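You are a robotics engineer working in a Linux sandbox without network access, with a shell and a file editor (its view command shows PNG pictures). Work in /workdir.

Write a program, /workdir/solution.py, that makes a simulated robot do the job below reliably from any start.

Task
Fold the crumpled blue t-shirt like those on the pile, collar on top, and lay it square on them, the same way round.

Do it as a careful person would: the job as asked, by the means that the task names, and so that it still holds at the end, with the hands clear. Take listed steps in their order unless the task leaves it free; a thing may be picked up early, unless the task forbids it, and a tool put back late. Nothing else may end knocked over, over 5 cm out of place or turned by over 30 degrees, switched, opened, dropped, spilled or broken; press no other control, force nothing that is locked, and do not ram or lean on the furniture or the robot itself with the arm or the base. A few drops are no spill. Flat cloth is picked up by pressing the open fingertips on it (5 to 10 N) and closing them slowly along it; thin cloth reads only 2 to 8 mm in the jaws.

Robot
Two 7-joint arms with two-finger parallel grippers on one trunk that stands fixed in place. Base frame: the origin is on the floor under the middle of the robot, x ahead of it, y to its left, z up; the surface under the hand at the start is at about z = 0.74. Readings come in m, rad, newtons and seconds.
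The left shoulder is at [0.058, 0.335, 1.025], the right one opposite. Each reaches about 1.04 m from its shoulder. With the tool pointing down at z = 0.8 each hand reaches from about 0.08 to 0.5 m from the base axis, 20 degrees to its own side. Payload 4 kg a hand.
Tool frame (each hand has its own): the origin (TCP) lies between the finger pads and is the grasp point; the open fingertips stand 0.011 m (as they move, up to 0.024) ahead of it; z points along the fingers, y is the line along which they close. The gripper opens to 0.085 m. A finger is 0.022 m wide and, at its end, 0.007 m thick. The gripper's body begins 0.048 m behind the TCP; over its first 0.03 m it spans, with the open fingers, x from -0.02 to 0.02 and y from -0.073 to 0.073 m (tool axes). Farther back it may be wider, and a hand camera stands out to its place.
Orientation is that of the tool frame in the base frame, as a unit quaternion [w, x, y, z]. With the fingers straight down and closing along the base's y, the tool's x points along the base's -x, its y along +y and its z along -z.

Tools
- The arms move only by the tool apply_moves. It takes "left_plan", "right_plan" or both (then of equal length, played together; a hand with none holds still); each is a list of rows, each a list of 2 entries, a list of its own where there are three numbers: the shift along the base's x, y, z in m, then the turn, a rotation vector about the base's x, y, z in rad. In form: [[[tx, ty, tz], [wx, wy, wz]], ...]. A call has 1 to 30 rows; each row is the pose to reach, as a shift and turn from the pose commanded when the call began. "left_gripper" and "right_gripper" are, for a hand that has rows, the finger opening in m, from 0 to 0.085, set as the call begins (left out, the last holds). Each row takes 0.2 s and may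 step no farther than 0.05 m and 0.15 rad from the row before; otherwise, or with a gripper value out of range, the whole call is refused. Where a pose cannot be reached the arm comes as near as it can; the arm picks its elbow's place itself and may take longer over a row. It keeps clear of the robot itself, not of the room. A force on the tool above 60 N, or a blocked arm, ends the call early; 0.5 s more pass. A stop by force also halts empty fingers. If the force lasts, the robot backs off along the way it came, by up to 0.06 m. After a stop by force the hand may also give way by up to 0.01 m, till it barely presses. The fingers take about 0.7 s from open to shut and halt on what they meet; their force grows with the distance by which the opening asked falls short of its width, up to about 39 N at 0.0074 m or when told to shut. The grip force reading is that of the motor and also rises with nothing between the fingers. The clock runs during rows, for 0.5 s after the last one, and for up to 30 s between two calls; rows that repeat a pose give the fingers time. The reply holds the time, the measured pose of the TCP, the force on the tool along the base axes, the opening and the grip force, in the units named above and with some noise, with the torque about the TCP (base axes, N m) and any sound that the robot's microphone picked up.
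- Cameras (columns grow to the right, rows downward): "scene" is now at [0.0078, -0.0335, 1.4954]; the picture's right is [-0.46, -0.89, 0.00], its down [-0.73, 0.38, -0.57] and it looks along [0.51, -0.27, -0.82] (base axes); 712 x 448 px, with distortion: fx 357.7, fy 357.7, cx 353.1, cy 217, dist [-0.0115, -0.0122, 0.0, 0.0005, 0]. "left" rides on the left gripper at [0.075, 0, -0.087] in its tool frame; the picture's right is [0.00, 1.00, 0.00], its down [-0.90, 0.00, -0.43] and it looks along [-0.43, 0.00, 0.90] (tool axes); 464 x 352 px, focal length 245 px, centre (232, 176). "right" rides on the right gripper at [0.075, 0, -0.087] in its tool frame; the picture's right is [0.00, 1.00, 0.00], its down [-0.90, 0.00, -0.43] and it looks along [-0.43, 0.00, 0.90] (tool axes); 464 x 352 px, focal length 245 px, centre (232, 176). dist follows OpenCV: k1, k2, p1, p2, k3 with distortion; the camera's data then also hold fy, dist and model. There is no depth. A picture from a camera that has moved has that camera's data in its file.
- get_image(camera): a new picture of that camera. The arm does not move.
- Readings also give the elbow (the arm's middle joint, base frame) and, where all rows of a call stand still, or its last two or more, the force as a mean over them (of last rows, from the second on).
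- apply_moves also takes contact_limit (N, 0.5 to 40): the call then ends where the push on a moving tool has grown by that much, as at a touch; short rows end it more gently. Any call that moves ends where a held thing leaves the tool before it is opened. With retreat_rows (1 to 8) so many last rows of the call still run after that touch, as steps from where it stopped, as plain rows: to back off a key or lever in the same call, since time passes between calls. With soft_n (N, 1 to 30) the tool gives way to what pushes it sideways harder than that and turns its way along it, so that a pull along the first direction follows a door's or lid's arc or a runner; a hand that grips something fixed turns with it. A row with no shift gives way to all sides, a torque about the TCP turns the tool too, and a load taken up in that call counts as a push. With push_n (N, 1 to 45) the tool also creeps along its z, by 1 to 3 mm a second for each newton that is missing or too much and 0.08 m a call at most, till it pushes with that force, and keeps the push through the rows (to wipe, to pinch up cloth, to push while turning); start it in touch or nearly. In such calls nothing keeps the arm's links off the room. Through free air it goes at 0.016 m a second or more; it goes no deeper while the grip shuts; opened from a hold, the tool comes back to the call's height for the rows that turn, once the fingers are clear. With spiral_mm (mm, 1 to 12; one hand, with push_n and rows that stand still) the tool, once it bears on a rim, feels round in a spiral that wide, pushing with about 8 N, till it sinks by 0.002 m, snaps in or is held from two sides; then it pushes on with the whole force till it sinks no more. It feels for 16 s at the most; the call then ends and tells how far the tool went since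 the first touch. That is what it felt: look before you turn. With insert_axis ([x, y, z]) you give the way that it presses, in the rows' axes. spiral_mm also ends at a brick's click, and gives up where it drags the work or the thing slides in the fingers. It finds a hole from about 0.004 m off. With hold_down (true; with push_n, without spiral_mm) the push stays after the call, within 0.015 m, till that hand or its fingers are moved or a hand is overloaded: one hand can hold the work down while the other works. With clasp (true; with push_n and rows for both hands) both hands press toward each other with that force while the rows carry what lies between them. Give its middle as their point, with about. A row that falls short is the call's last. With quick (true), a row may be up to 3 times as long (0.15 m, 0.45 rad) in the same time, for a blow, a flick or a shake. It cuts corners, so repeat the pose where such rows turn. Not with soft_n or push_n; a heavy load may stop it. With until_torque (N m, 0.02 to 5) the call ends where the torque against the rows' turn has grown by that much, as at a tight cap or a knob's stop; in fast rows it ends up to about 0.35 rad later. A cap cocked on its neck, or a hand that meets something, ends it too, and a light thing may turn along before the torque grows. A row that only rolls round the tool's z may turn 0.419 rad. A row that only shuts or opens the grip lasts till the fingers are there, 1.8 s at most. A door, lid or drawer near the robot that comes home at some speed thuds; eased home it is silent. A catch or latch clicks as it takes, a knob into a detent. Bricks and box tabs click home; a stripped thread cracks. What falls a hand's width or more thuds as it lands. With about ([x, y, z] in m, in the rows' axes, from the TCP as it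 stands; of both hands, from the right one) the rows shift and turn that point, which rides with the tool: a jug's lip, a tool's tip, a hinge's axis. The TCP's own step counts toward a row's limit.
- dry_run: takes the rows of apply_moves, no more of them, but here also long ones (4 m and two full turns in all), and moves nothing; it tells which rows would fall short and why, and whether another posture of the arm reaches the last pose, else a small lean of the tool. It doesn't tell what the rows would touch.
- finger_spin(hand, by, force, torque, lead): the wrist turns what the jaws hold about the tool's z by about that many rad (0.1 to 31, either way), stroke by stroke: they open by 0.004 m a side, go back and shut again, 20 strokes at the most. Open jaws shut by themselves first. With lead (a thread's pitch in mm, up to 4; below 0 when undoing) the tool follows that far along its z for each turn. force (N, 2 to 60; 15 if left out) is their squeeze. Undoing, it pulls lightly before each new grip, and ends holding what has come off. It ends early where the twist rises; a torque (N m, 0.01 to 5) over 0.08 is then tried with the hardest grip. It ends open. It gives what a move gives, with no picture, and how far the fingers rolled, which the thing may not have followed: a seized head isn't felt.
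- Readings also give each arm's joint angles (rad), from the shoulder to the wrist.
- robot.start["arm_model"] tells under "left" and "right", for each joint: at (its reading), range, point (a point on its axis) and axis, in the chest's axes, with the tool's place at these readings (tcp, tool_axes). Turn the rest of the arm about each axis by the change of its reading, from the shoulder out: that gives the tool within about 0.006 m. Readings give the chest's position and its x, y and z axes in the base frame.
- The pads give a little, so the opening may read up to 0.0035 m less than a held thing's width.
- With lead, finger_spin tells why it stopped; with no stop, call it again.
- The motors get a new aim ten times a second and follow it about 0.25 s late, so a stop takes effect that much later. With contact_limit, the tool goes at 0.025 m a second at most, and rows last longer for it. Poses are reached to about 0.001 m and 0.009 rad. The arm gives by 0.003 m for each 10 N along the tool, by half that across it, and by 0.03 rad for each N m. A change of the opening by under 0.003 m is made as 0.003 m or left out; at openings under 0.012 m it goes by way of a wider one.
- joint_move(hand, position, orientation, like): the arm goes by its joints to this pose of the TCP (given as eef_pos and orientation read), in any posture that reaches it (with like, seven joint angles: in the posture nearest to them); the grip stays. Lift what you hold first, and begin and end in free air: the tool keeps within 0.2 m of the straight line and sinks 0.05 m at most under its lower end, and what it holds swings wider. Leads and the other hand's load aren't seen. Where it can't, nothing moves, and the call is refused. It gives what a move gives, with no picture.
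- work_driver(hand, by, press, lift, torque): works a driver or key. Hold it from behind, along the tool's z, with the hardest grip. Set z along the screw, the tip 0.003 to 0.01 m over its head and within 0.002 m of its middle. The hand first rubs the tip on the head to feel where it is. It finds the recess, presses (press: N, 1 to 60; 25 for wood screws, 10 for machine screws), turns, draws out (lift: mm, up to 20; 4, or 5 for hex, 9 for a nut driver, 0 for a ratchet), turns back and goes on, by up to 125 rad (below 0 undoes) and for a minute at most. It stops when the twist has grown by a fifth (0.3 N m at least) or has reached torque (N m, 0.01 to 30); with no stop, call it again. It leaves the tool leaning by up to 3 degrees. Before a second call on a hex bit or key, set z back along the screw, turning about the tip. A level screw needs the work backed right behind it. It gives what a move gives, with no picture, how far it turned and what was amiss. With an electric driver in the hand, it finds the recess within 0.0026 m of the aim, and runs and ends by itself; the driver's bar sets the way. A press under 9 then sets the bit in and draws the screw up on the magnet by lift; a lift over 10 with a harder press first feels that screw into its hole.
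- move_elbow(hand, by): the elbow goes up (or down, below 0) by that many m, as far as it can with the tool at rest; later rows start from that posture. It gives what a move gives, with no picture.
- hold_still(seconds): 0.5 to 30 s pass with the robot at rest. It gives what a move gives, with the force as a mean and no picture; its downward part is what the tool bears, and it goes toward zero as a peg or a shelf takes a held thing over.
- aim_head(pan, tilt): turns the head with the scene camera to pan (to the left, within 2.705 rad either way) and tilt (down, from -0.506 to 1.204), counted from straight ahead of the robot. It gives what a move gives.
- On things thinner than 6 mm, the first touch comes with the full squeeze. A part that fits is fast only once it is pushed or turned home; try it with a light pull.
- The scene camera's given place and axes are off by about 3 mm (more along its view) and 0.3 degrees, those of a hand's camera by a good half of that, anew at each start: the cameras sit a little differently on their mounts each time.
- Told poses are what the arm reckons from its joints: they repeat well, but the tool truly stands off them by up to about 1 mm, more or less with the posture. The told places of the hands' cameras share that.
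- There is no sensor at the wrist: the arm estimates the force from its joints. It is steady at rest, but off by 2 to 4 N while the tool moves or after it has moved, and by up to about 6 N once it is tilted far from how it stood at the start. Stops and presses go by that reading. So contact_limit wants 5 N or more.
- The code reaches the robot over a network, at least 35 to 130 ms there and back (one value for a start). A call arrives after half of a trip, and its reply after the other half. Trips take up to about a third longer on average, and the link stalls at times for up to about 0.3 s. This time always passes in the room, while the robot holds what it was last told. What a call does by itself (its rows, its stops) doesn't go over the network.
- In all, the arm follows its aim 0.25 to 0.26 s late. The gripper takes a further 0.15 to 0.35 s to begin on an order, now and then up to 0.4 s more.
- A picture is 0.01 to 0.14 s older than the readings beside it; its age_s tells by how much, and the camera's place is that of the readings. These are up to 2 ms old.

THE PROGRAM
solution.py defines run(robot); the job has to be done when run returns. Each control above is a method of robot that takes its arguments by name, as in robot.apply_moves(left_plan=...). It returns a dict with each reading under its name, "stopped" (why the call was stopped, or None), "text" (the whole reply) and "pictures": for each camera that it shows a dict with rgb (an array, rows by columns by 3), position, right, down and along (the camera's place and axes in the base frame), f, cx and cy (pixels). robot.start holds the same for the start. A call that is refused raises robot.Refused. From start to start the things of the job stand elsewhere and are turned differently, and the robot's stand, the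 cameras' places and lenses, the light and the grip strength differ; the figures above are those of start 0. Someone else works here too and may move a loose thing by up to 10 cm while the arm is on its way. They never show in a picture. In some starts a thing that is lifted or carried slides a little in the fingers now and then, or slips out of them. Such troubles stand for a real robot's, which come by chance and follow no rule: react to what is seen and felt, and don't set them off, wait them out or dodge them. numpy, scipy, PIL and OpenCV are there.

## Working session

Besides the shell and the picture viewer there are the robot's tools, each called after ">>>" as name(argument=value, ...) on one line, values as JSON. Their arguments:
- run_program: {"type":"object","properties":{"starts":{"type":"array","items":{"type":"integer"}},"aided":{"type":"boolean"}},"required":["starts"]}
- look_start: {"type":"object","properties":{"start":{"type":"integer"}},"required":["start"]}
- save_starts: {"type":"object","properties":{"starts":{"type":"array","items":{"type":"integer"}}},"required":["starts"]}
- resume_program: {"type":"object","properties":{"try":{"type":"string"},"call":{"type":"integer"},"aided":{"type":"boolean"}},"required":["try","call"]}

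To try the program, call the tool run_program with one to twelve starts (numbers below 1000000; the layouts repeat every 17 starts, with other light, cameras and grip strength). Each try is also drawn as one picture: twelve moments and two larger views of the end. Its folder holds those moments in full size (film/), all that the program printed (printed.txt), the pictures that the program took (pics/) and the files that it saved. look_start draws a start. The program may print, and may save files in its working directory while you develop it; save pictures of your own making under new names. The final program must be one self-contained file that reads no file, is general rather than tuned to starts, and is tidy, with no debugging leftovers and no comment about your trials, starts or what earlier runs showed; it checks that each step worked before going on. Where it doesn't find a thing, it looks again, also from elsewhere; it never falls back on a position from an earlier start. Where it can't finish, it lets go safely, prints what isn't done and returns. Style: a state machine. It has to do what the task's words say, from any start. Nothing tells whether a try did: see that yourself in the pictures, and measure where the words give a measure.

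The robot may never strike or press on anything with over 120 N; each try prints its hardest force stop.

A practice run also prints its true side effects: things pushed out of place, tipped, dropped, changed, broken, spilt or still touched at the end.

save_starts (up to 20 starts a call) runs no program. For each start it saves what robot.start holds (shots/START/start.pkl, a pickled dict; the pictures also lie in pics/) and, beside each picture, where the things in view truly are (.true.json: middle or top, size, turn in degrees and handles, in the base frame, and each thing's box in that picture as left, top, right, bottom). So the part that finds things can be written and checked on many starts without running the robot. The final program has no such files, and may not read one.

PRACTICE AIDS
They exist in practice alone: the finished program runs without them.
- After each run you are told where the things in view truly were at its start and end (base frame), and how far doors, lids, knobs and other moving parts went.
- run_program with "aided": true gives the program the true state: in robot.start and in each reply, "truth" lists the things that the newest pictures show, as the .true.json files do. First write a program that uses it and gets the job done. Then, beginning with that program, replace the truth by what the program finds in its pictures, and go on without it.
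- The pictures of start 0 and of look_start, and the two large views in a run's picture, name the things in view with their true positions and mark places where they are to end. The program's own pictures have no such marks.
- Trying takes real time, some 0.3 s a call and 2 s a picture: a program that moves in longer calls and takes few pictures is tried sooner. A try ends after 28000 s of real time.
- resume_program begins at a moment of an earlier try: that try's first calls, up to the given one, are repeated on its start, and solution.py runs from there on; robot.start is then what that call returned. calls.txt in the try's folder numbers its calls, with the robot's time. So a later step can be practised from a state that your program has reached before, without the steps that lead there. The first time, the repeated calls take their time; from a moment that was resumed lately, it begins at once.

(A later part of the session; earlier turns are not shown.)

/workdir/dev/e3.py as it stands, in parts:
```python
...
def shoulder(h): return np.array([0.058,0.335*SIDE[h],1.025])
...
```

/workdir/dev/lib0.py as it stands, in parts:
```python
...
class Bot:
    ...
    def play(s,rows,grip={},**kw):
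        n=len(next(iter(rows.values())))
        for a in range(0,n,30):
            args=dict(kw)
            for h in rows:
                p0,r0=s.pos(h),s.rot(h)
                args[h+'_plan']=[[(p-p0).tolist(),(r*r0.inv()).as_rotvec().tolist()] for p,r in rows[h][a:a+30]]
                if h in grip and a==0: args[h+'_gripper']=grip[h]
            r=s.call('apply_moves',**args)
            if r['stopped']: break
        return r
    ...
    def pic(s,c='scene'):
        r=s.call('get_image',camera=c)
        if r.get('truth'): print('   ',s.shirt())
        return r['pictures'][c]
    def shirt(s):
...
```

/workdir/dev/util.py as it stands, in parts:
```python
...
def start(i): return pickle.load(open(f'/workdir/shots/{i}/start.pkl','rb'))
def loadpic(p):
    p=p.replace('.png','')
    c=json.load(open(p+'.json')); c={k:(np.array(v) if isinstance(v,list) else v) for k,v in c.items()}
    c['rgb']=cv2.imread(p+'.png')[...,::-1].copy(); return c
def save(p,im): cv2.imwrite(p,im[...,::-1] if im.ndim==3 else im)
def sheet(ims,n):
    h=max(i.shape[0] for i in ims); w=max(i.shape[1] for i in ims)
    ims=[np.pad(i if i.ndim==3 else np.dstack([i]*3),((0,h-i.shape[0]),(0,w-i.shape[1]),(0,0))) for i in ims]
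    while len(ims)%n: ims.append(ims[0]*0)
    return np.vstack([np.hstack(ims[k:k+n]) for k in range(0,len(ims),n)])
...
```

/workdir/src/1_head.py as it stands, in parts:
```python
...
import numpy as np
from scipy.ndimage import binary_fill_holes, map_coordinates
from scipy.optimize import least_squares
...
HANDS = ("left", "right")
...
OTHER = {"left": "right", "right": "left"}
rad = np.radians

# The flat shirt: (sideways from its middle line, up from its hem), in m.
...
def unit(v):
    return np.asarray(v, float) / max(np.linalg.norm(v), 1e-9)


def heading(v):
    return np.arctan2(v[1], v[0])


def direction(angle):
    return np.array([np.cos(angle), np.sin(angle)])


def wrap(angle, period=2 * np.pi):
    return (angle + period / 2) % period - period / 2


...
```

View /tmp/t.png

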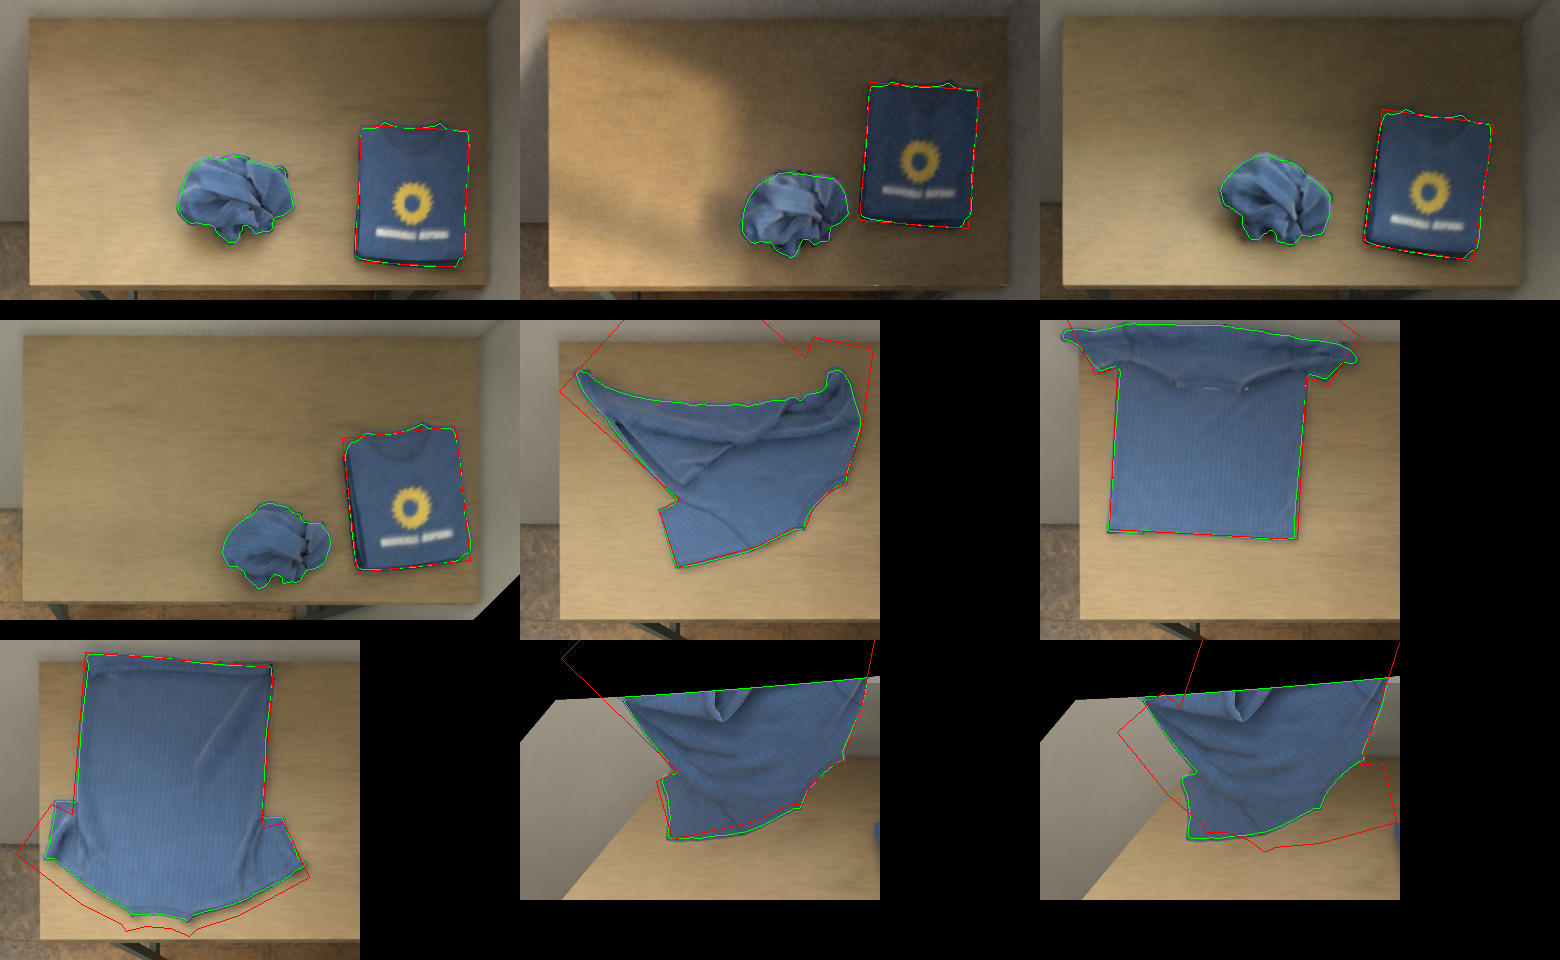

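View /workdir/start0/pics/000_scene.png

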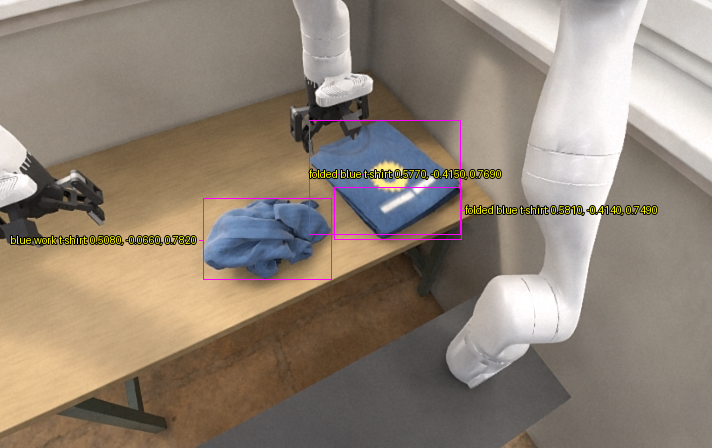

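```bash
cd /workdir; cut -c1-230 runs/004_start6/printed.txt | grep -v "^    {" | head -110; python - <<'E'
import pickle
s=pickle.load(open('/workdir/shots/0/start.pkl','rb'))
print(s['arm_model']['left'])
E
```

```text
wall 1798071349.0499556
park [ 0.   -0.15  0.    1.35  0.    1.    0.  ] [0.54052369 0.32838286 1.37262338] [ 8.08431477e-01 -1.61442722e-04 -5.88590325e-01]
park [ 0.   -0.15  0.    1.35  0.    1.    0.  ] [ 0.54040922 -0.32868128  1.37259348] [ 8.08527790e-01 -2.95051893e-05 -5.88462430e-01]
#1 joint_move real 6.0 t=8.9 stop=None [0.5406, 0.3285, 1.3729] F[2.1, -1.8, 0.4] w0.0853 g0.0 | [0.5166, -0.1687, 1.029] F[0.9, 0.6, 0.1] w0.0853 g0.2
[-0.052, -0.147, -0.042, 1.344, -0.012, 1.005, 0.012]
#2 joint_move real 7.1 t=16.8 stop=None [0.5406, 0.3285, 1.3729] F[1.8, -1.3, -0.1] w0.0853 g0.1 | [0.5404, -0.329, 1.373] F[1.4, 1.2, 0.4] w0.0853 g0.1
[-0.012, -0.15, -0.01, 1.349, 0.002, 1.0, 0.002]
#3 aim_head real 1.9 t=18.0 stop=None [0.5406, 0.3285, 1.3729] F[1.8, -1.4, -0.1] w0.0853 g0.1 | [0.5405, -0.3288, 1.3728] F[1.4, 1.2, 0.5] w0.0853 g0.1
#4 get_image real 1.8 t=18.0 stop=None [0.5406, 0.3285, 1.3729] F[1.8, -1.4, -0.1] w0.0853 g0.1 | [0.5405, -0.3288, 1.3728] F[1.4, 1.2, 0.5] w0.0853 g0.1
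#5 get_image real 0.8 t=18.0 stop=None [0.5406, 0.3285, 1.3729] F[1.8, -1.4, -0.1] w0.0853 g0.1 | [0.5405, -0.3288, 1.3728] F[1.4, 1.2, 0.5] w0.0853 g0.1
#6 get_image real 1.0 t=18.0 stop=None [0.5406, 0.3285, 1.3729] F[1.8, -1.4, -0.1] w0.0853 g0.1 | [0.5405, -0.3288, 1.3728] F[1.4, 1.2, 0.5] w0.0853 g0.1
#7 apply_moves real 3.0 t=22.0 stop=None [0.4007, 0.4999, 0.7893] F[-0.2, -0.1, 0.5] w0.04 g0.1 | [0.5405, -0.3287, 1.3729] F[1.1, 0.7, 0.4] w0.0853 g0.1
#8 apply_moves real 1.8 t=24.1 stop=stopped in row 2 (left hand): the force on the tool changed by as much as was asked; the commanded pose now lies on the row's line, as far along as the tool got [0.4009, 0.5, 0.7624] F[0.1, 1.2,
SHORT left [ 0.401       0.5         0.74        0.44837265 -1.57079633  0.        ] 
 time_s: 24.1
left_eef_pos: [0.4009, 0.5, 0.7624]
left_orientation: [0.001, 0.975, 0.222, -0.001]
left_force: [0.1, 1.2, 2.5]
left_ft_torque: [-0.26, -0.05, -0.01]
left_width: 0.04
left_grip_force: 0.0
left_joint angles: [-0.389, 0.651, 0.108, 2.079, -0.166, 0.424, 0.178]
left_elbow: [0.294, 0.432, 1.3591]
right_eef_pos: [0.5405, -0.3288, 1.3729]
right_orientation: [0.002, 0.891, 0.001, 0.453]
right_force: [1.2, 0.8, 0.8]
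right_ft_torque: [-0.16, 0.31, 0.04]
right_width: 0.0853
right_grip_force: 0.1
right_joint angles: [-0.01, -0.148, -0.012, 1.349, 0.003, 1.0, 0.002]
right_elbow: [-0.003, -0.3351, 1.441]
left joints allow a turn about the tool's z of: [4.189, -4.189]
chest position: [0.0001, -0.0001, 1.0248]
chest axes: [[1.0, 0.0, 0.0], [0.0, 1.0, 0.0], [0.0, 0.0, 1.0]]
head pan, tilt: [0.195, 0.929]
stopped in row 2 (left hand): the force on the tool changed by as much as was asked; the commanded pose now lies on the row's line, as far along as the tool got
#9 hold_still real 1.7 t=25.3 stop=None [0.401, 0.5002, 0.7624] F[0.2, 1.3, 1.9] w0.04 g0.1 | [0.5405, -0.3288, 1.3728] F[1.2, 0.9, 0.8] w0.0853 g0.0
#10 apply_moves real 1.2 t=26.7 stop=None [0.4008, 0.4995, 0.9401] F[1.9, 1.1, -2.0] w0.0848 g0.1 | [0.5406, -0.3287, 1.3728] F[2.0, 0.6, 0.1] w0.0853 g0.0
#11 apply_moves real 2.7 t=29.9 stop=None [0.54, 0.3406, 1.1] F[3.5, -0.2, -0.1] w0.0848 g0.1 | [0.5406, -0.3288, 1.3728] F[1.7, 0.5, 0.0] w0.0853 g0.1
#12 apply_moves real 3.8 t=33.4 stop=None [0.5401, 0.3412, 1.1001] F[2.9, -2.4, 0.8] w0.0848 g0.0 | [0.3928, -0.0205, 0.9297] F[1.4, 1.4, 1.3] w0.0853 g0.0
#13 apply_moves real 8.7 t=34.9 stop=None [0.5402, 0.341, 1.1001] F[3.5, -2.2, 0.5] w0.0848 g0.0 | [0.3934, -0.0209, 0.7644] F[1.1, 1.4, 1.1] w0.0853 g0.4
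#14 apply_moves real 79.7 t=38.7 stop=None [0.5403, 0.341, 1.1] F[3.6, -1.9, 0.6] w0.0848 g0.1 | [0.3928, -0.0209, 0.7659] F[0.2, 1.7, 4.2] w0.0041 g33.6
#15 apply_moves real 125.4 t=43.0 stop=None [0.49, 0.3106, 0.8696] F[1.8, -1.6, -0.3] w0.0848 g0.0 | [0.541, 0.1603, 1.5484] F[1.3, -0.9, -0.3] w0.0035 g32.5
#16 get_image real 4.0 t=43.0 stop=None [0.49, 0.3106, 0.8696] F[1.8, -1.6, -0.3] w0.0848 g0.0 | [0.541, 0.1603, 1.5484] F[1.3, -0.9, -0.3] w0.0035 g32.5
#17 get_image real 5.1 t=43.0 stop=None [0.49, 0.3106, 0.8696] F[1.8, -1.6, -0.3] w0.0848 g0.0 | [0.541, 0.1603, 1.5484] F[1.3, -0.9, -0.3] w0.0035 g32.5
TIP [0.54149671 0.19034211 0.925     ] [0.045 0.08 ]
#18 apply_moves real 26.6 t=45.0 stop=None [0.5414, 0.1903, 0.9547] F[2.8, -0.5, -0.8] w0.0848 g0.1 | [0.5407, 0.1604, 1.5481] F[2.0, -0.9, 0.2] w0.0035 g33.2
#19 apply_moves real 78.9 t=50.6 stop=None [0.5419, 0.1912, 0.9556] F[1.6, -0.2, 0.4] w0.0035 g13.7 | [0.5406, 0.1606, 1.5481] F[2.0, -0.8, -0.1] w0.0035 g32.7
#20 get_image real 3.2 t=50.6 stop=None [0.5419, 0.1912, 0.9556] F[1.6, -0.2, 0.4] w0.0035 g13.7 | [0.5406, 0.1606, 1.5481] F[2.0, -0.8, -0.1] w0.0035 g32.7
LENGTH 0.5932910752741861
#21 apply_moves real 46.4 t=53.5 stop=None [0.5397, 0.3413, 1.3996] F[2.4, -1.3, -1.3] w0.0035 g14.0 | [0.5393, -0.019, 1.2503] F[1.3, 0.6, 0.1] w0.0035 g32.4
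#22 get_image real 3.4 t=53.5 stop=None [0.5397, 0.3413, 1.3996] F[2.4, -1.3, -1.3] w0.0035 g14.0 | [0.5393, -0.019, 1.2503] F[1.3, 0.6, 0.1] w0.0035 g32.4
#23 apply_moves real 54.8 t=57.6 stop=None [0.5394, 0.1605, 1.7596] F[2.1, -3.1, -1.4] w0.0035 g13.8 | [0.49, 0.0107, 0.8704] F[1.2, -1.3, 0.1] w0.0853 g0.0
#24 get_image real 2.2 t=57.6 stop=None [0.5394, 0.1605, 1.7596] F[2.1, -3.1, -1.4] w0.0035 g13.8 | [0.49, 0.0107, 0.8704] F[1.2, -1.3, 0.1] w0.0853 g0.0
#25 get_image real 1.8 t=57.6 stop=None [0.5394, 0.1605, 1.7596] F[2.1, -3.1, -1.4] w0.0035 g13.8 | [0.49, 0.0107, 0.8704] F[1.2, -1.3, 0.1] w0.0853 g0.0
TIP [0.5440625 0.22225   0.99     ] [0.05 0.07]
#26 apply_moves real 14.6 t=60.7 stop=None [0.5402, 0.1605, 1.7595] F[3.0, -2.9, -2.0] w0.0035 g13.9 | [0.544, 0.2221, 1.0188] F[1.7, 1.7, 1.3] w0.0853 g0.1
#27 apply_moves real 18.8 t=64.5 stop=None [0.5401, 0.1605, 1.7595] F[3.0, -2.9, -2.1] w0.0035 g14.1 | [0.5445, 0.2219, 1.0194] F[2.0, 1.6, 1.4] w0.0016 g35.2
#28 get_image real 2.5 t=64.5 stop=None [0.5401, 0.1605, 1.7595] F[3.0, -2.9, -2.1] w0.0035 g14.1 | [0.5445, 0.2219, 1.0194] F[2.0, 1.6, 1.4] w0.0016 g35.2
LENGTH 0.742655593125104
HOLD left 0 2
#29 apply_moves real 32.1 t=68.2 stop=None [0.4999, 0.5805, 1.4005] F[0.9, -1.9, 1.5] w0.0035 g14.0 | [0.5002, -0.1303, 1.3997] F[2.2, 0.3, -1.6] w0.0016 g35.9
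#30 get_image real 2.4 t=68.2 stop=None [0.4999, 0.5805, 1.4005] F[0.9, -1.9, 1.5] w0.0035 g14.0 | [0.5002, -0.1303, 1.3997] F[2.2, 0.3, -1.6] w0.0016 g35.9
#31 apply_moves real 33.1 t=72.3 stop=None [0.8408, 0.5828, 0.802] F[0.9, 0.1, 1.9] w0.0035 g13.3 | [0.8418, -0.0511, 0.8021] F[-0.1, -0.1, 1.1] w0.0016 g35.5
#32 apply_moves real 14.4 t=74.2 stop=None [0.8407, 0.5814, 0.8] F[0.7, -0.5, 0.3] w0.0605 g0.0 | [0.8408, -0.0497, 0.8002] F[1.2, -0.2, -0.6] w0.0605 g0.1
#33 apply_moves real 12.2 t=75.7 stop=None [0.8205, 0.5821, 0.9601] F[2.4, -0.5, 1.1] w0.0605 g0.0 | [0.8207, -0.0497, 0.9606] F[-0.8, 0.3, 0.6] w0.0605 g0.1
#34 joint_move real 3.4 t=79.3 stop=None [0.5396, 0.3285, 1.3727] F[3.0, -1.0, 0.2] w0.0605 g0.1 | [0.821, -0.0497, 0.9608] F[-1.0, 0.7, 0.6] w0.0605 g0.0
[0.044, -0.152, 0.033, 1.353, 0.01, 0.998, -0.007]
#35 joint_move real 4.6 t=82.9 stop=None [0.54, 0.3286, 1.3725] F[4.1, -0.6, 1.0] w0.0605 g0.0 | [0.54, -0.3287, 1.3731] F[2.6, 0.2, -0.3] w0.0605 g0.1
[0.016, -0.15, 0.016, 1.347, -0.002, 1.004, 0.002]
#36 get_image real 1.2 t=82.9 stop=None [0.54, 0.3286, 1.3725] F[4.1, -0.6, 1.0] w0.0605 g0.0 | [0.54, -0.3287, 1.3731] F[2.6, 0.2, -0.3] w0.0605 g0.1
#37 get_image real 0.5 t=82.9 stop=None [0.54, 0.3286, 1.3725] F[4.1, -0.6, 1.0] w0.0605 g0.0 | [0.54, -0.3287, 1.3731] F[2.6, 0.2, -0.3] w0.0605 g0.1
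#38 get_image real 0.5 t=82.9 stop=None [0.54, 0.3286, 1.3725] F[4.1, -0.6, 1.0] w0.0605 g0.0 | [0.54, -0.3287, 1.3731] F[2.6, 0.2, -0.3] w0.0605 g0.1
PAIR (2, 3) [array([0.375, 0.335, 0.746]), array([ 0.864, -0.037,  0.749])]
#39 apply_moves real 4.9 t=87.8 stop=None [0.4035, 0.3245, 0.8304] F[-1.2, 0.9, 0.5] w0.0605 g0.0 | [0.848, -0.0127, 0.8305] F[1.2, 1.2, -0.7] w0.0605 g0.0
#40 apply_moves real 4.3 t=88.9 stop=None [0.4039, 0.3259, 0.7609] F[-2.1, 1.2, 5.1] w0.0608 g1.4 | [0.8475, -0.0124, 0.7629] F[0.7, 1.1, 5.1] w0.0605 g0.5
#41 apply_moves real 9.6 t=89.9 stop=None [0.4039, 0.3256, 0.7609] F[-2.3, 1.8, 5.9] w0.0608 g1.2 | [0.8479, -0.0123, 0.7628] F[-2.3, 0.0, 7.3] w0.0608 g1.8
#42 apply_moves real 49.6 t=95.5 stop=None [0.4047, 0.3262, 0.7663] F[0.2, 0.6, 6.8] w0.0043 g11.6 | [0.8496, -0.0126, 0.7678] F[1.2, -0.1, 8.4] w0.0041 g5.0
#43 get_image real 3.0 t=95.5 stop=None [0.4047, 0.3262, 0.7663] F[0.2, 0.6, 6.8] w0.0043 g11.6 | [0.8496, -0.0126, 0.7678] F[1.2, -0.1, 8.4] w0.0041 g5.0
#44 get_image real 2.2 t=95.5 stop=None [0.4047, 0.3262, 0.7663] F[0.2, 0.6, 6.8] w0.0043 g11.6 | [0.8496, -0.0126, 0.7678] F[1.2, -0.1, 8.4] w0.0041 g5.0
#45 apply_moves real 33.2 t=99.0 stop=None [0.552, 0.6527, 1.4165] F[-0.6, -10.6, -1.6] w0.0041 g37.1 | [0.5442, -0.0718, 1.4111] F[1.1, 11.5, -1.6] w0.0035 g36.7
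#46 get_image real 2.3 t=99.0 stop=None [0.552, 0.6527, 1.4165] F[-0.6, -10.6, -1.6] w0.0041 g37.1 | [0.5442, -0.0718, 1.4111] F[1.1, 11.5, -1.6] w0.0035 g36.7
#47 apply_moves real 43.1 t=103.8 stop=None [0.8896, 0.6581, 0.7845] F[0.5, -10.2, -2.1] w0.0041 g37.1 | [0.8934, -0.0741, 0.7956] F[1.7, 12.5, 0.3] w0.0032 g37.1
#48 apply_moves real 32.7 t=107.6 stop=None [0.892, 0.6511, 0.7898] F[1.4, -0.2, 0.9] w0.0597 g0.0 | [0.891, -0.0669, 0.7985] F[0.8, -0.9, -0.1] w0.0599 g0.0
#49 apply_moves real 2.1 t=109.1 stop=None [0.8679, 0.6691, 0.9512] F[2.8, -0.4, 1.1] w0.0597 g0.1 | [0.8736, -0.0856, 0.9486] F[1.0, 0.7, -0.9] w0.0599 g0.1
SHORT right [ 0.871      -0.0669      0.9585      0.31853679 -1.57079633  0.        ] 
 time_s: 109.1
left_eef_pos: [0.8679, 0.6691, 0.9512]
left_orientation: [-0.078, 0.911, 0.181, 0.363]
left_force: [2.8, -0.4, 1.1]
left_ft_torque: [0.01, 0.41, 0.22]
left_width: 0.0597
left_grip_force: 0.1
left_joint angles: [-0.291, 1.018, 0.312, 0.799, -0.405, 0.602, 0.208]
left_elbow: [0.402, 0.438, 1.244]
right_eef_pos: [0.8736, -0.0856, 0.9486]
right_orientation: [-0.053, 0.926, 0.148, 0.342]
right_force: [1.0, 0.7, -0.9]
right_ft_torque: [-0.17, 0.07, 0.05]
right_width: 0.0599
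right_grip_force: 0.1
right_joint angles: [0.213, 0.974, -0.195, 0.866, 0.229, 0.609, -0.086]
right_elbow: [0.4009, -0.2621, 1.262]
left joints allow a turn about the tool's z of: [3.316, -3.491]
right joints allow a turn about the tool's z of: [3.491, -3.491]
chest position: [-0.0, -0.0001, 1.0248]
chest axes: [[1.0, 0.0, 0.0001], [0.0, 1.0, 0.0], [-0.0001, 0.0, 1.0]]
head pan, tilt: [0.195, 0.929]
#50 joint_move real 2.6 t=112.9 stop=None [0.5403, 0.3286, 1.3723] F[3.1, -1.5, 1.5] w0.0597 g0.0 | [0.8737, -0.0854, 0.9483] F[1.1, 0.5, -1.0] w0.0599 g0.0
[0.017, -0.15, 0.016, 1.351, 0.002, 1.0, 0.0]
{'at': [-0.2974, 0.47647, -0.83322, 1.47498, 0.355, 1.34705, 2.58239], 'range': [[-3.05433, 3.05433], [-2.19911, 2.19911], [-3.05433, 3.05433], [0.03491, 2.53073], [-3.05433, 3.05433], [-2.04204, 2.04204], [-3.05433, 3.05433]], 'point': [[0.06, 0.33, -0.1284], [0.0584, 0.3351, 0.0], [0.1488, 0.3695, 0.1869], [0.2383, 0.3925, 0.376], [0.4079, 0.2794, 0.3319], [0.4953, 0.2244, 0.3084], [0.4952, 0.2242, 0.141]], 'axis': [[0.0, 0.0, -1.0], [-0.2931, 0.9561, 0.0], [0.4386, 0.1345, 0.8886], [0.4317, 0.8357, -0.3395], [0.8266, -0.5172, -0.222], [0.5303, 0.8478, -0.0007], [-0.0005, -0.0005, -1.0]], 'slides': [False, False, False, False, False, False, False], 'tcp': [0.4951, 0.2241, -0.0011], 'tool_axes': [[-1.0, -0.0002, 0.0005], [-0.0002, 1.0, -0.0005], [-0.0005, -0.0005, -1.0]]}
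```

```bash
cd /workdir/dev; ls ../runs/004_start6/pics/*.png ../runs/004_start6/film; python - <<'E'
from util import *
import glob
fs=sorted(glob.glob('../runs/004_start6/pics/*.png'))[3:]
ims=[]
for f in fs:
    im=cv2.resize(loadpic(f)['rgb'],(400,270)); cv2.putText(im,f.split('/')[-1],(3,15),0,0.5,(255,255,0),1); ims.append(im)
save('/tmp/t.png',sheet(ims,5))
E
```

```text
../runs/004_start6/pics/000_left.png
../runs/004_start6/pics/000_right.png
../runs/004_start6/pics/000_scene.png
../runs/004_start6/pics/006_scene.png
../runs/004_start6/pics/007_left.png
../runs/004_start6/pics/008_right.png
../runs/004_start6/pics/021_scene.png
../runs/004_start6/pics/022_left.png
../runs/004_start6/pics/026_left.png
../runs/004_start6/pics/028_scene.png
../runs/004_start6/pics/030_scene.png
../runs/004_start6/pics/031_right.png
../runs/004_start6/pics/035_right.png
../runs/004_start6/pics/037_scene.png
../runs/004_start6/pics/045_scene.png
../runs/004_start6/pics/046_left.png
../runs/004_start6/pics/047_right.png
../runs/004_start6/pics/054_left.png
../runs/004_start6/pics/055_right.png
../runs/004_start6/pics/057_scene.png
../runs/004_start6/pics/065_scene.png
../runs/004_start6/pics/066_left.png
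../runs/004_start6/pics/067_right.png
../runs/004_start6/pics/073_left.png
../runs/004_start6/pics/074_right.png
../runs/004_start6/pics/077_scene.png
../runs/004_start6/pics/085_scene.png
../runs/004_start6/pics/086_left.png
../runs/004_start6/pics/087_right.png

../runs/004_start6/film:
00_0s.png
01_18s.png
02_30s.png
03_51s.png
04_58s.png
05_74s.png
06_83s.png
07_99s.png
08_117s.png
09_132s.png
10_140s.png
11_151s.png
```

View /tmp/t.png

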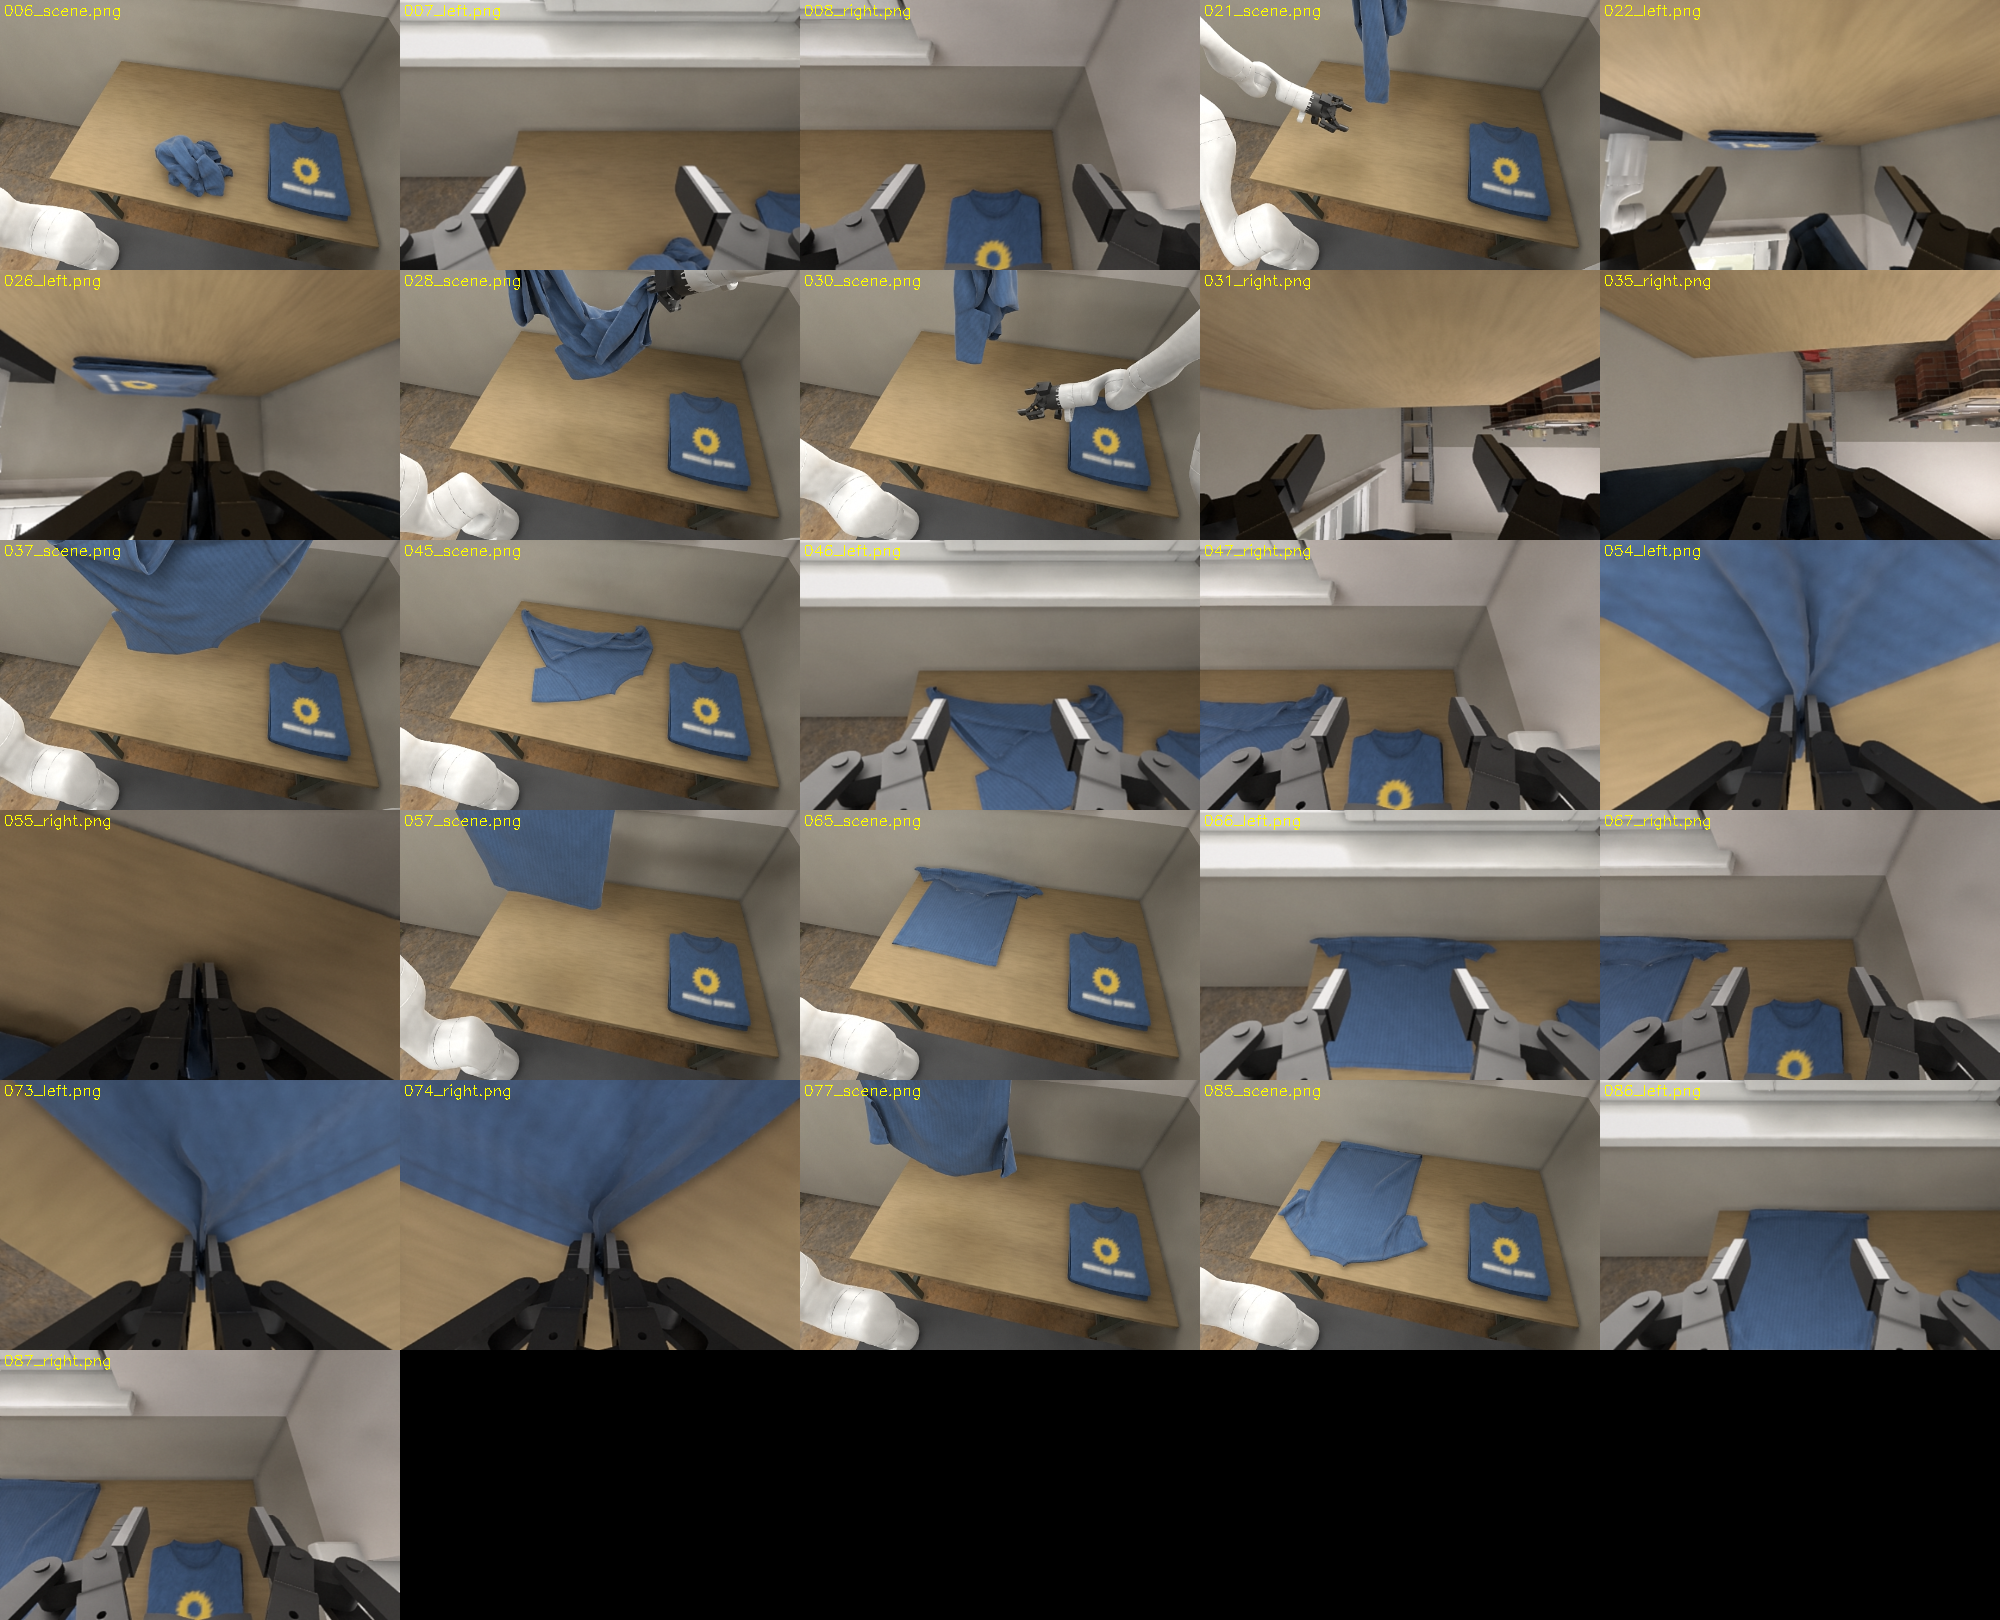

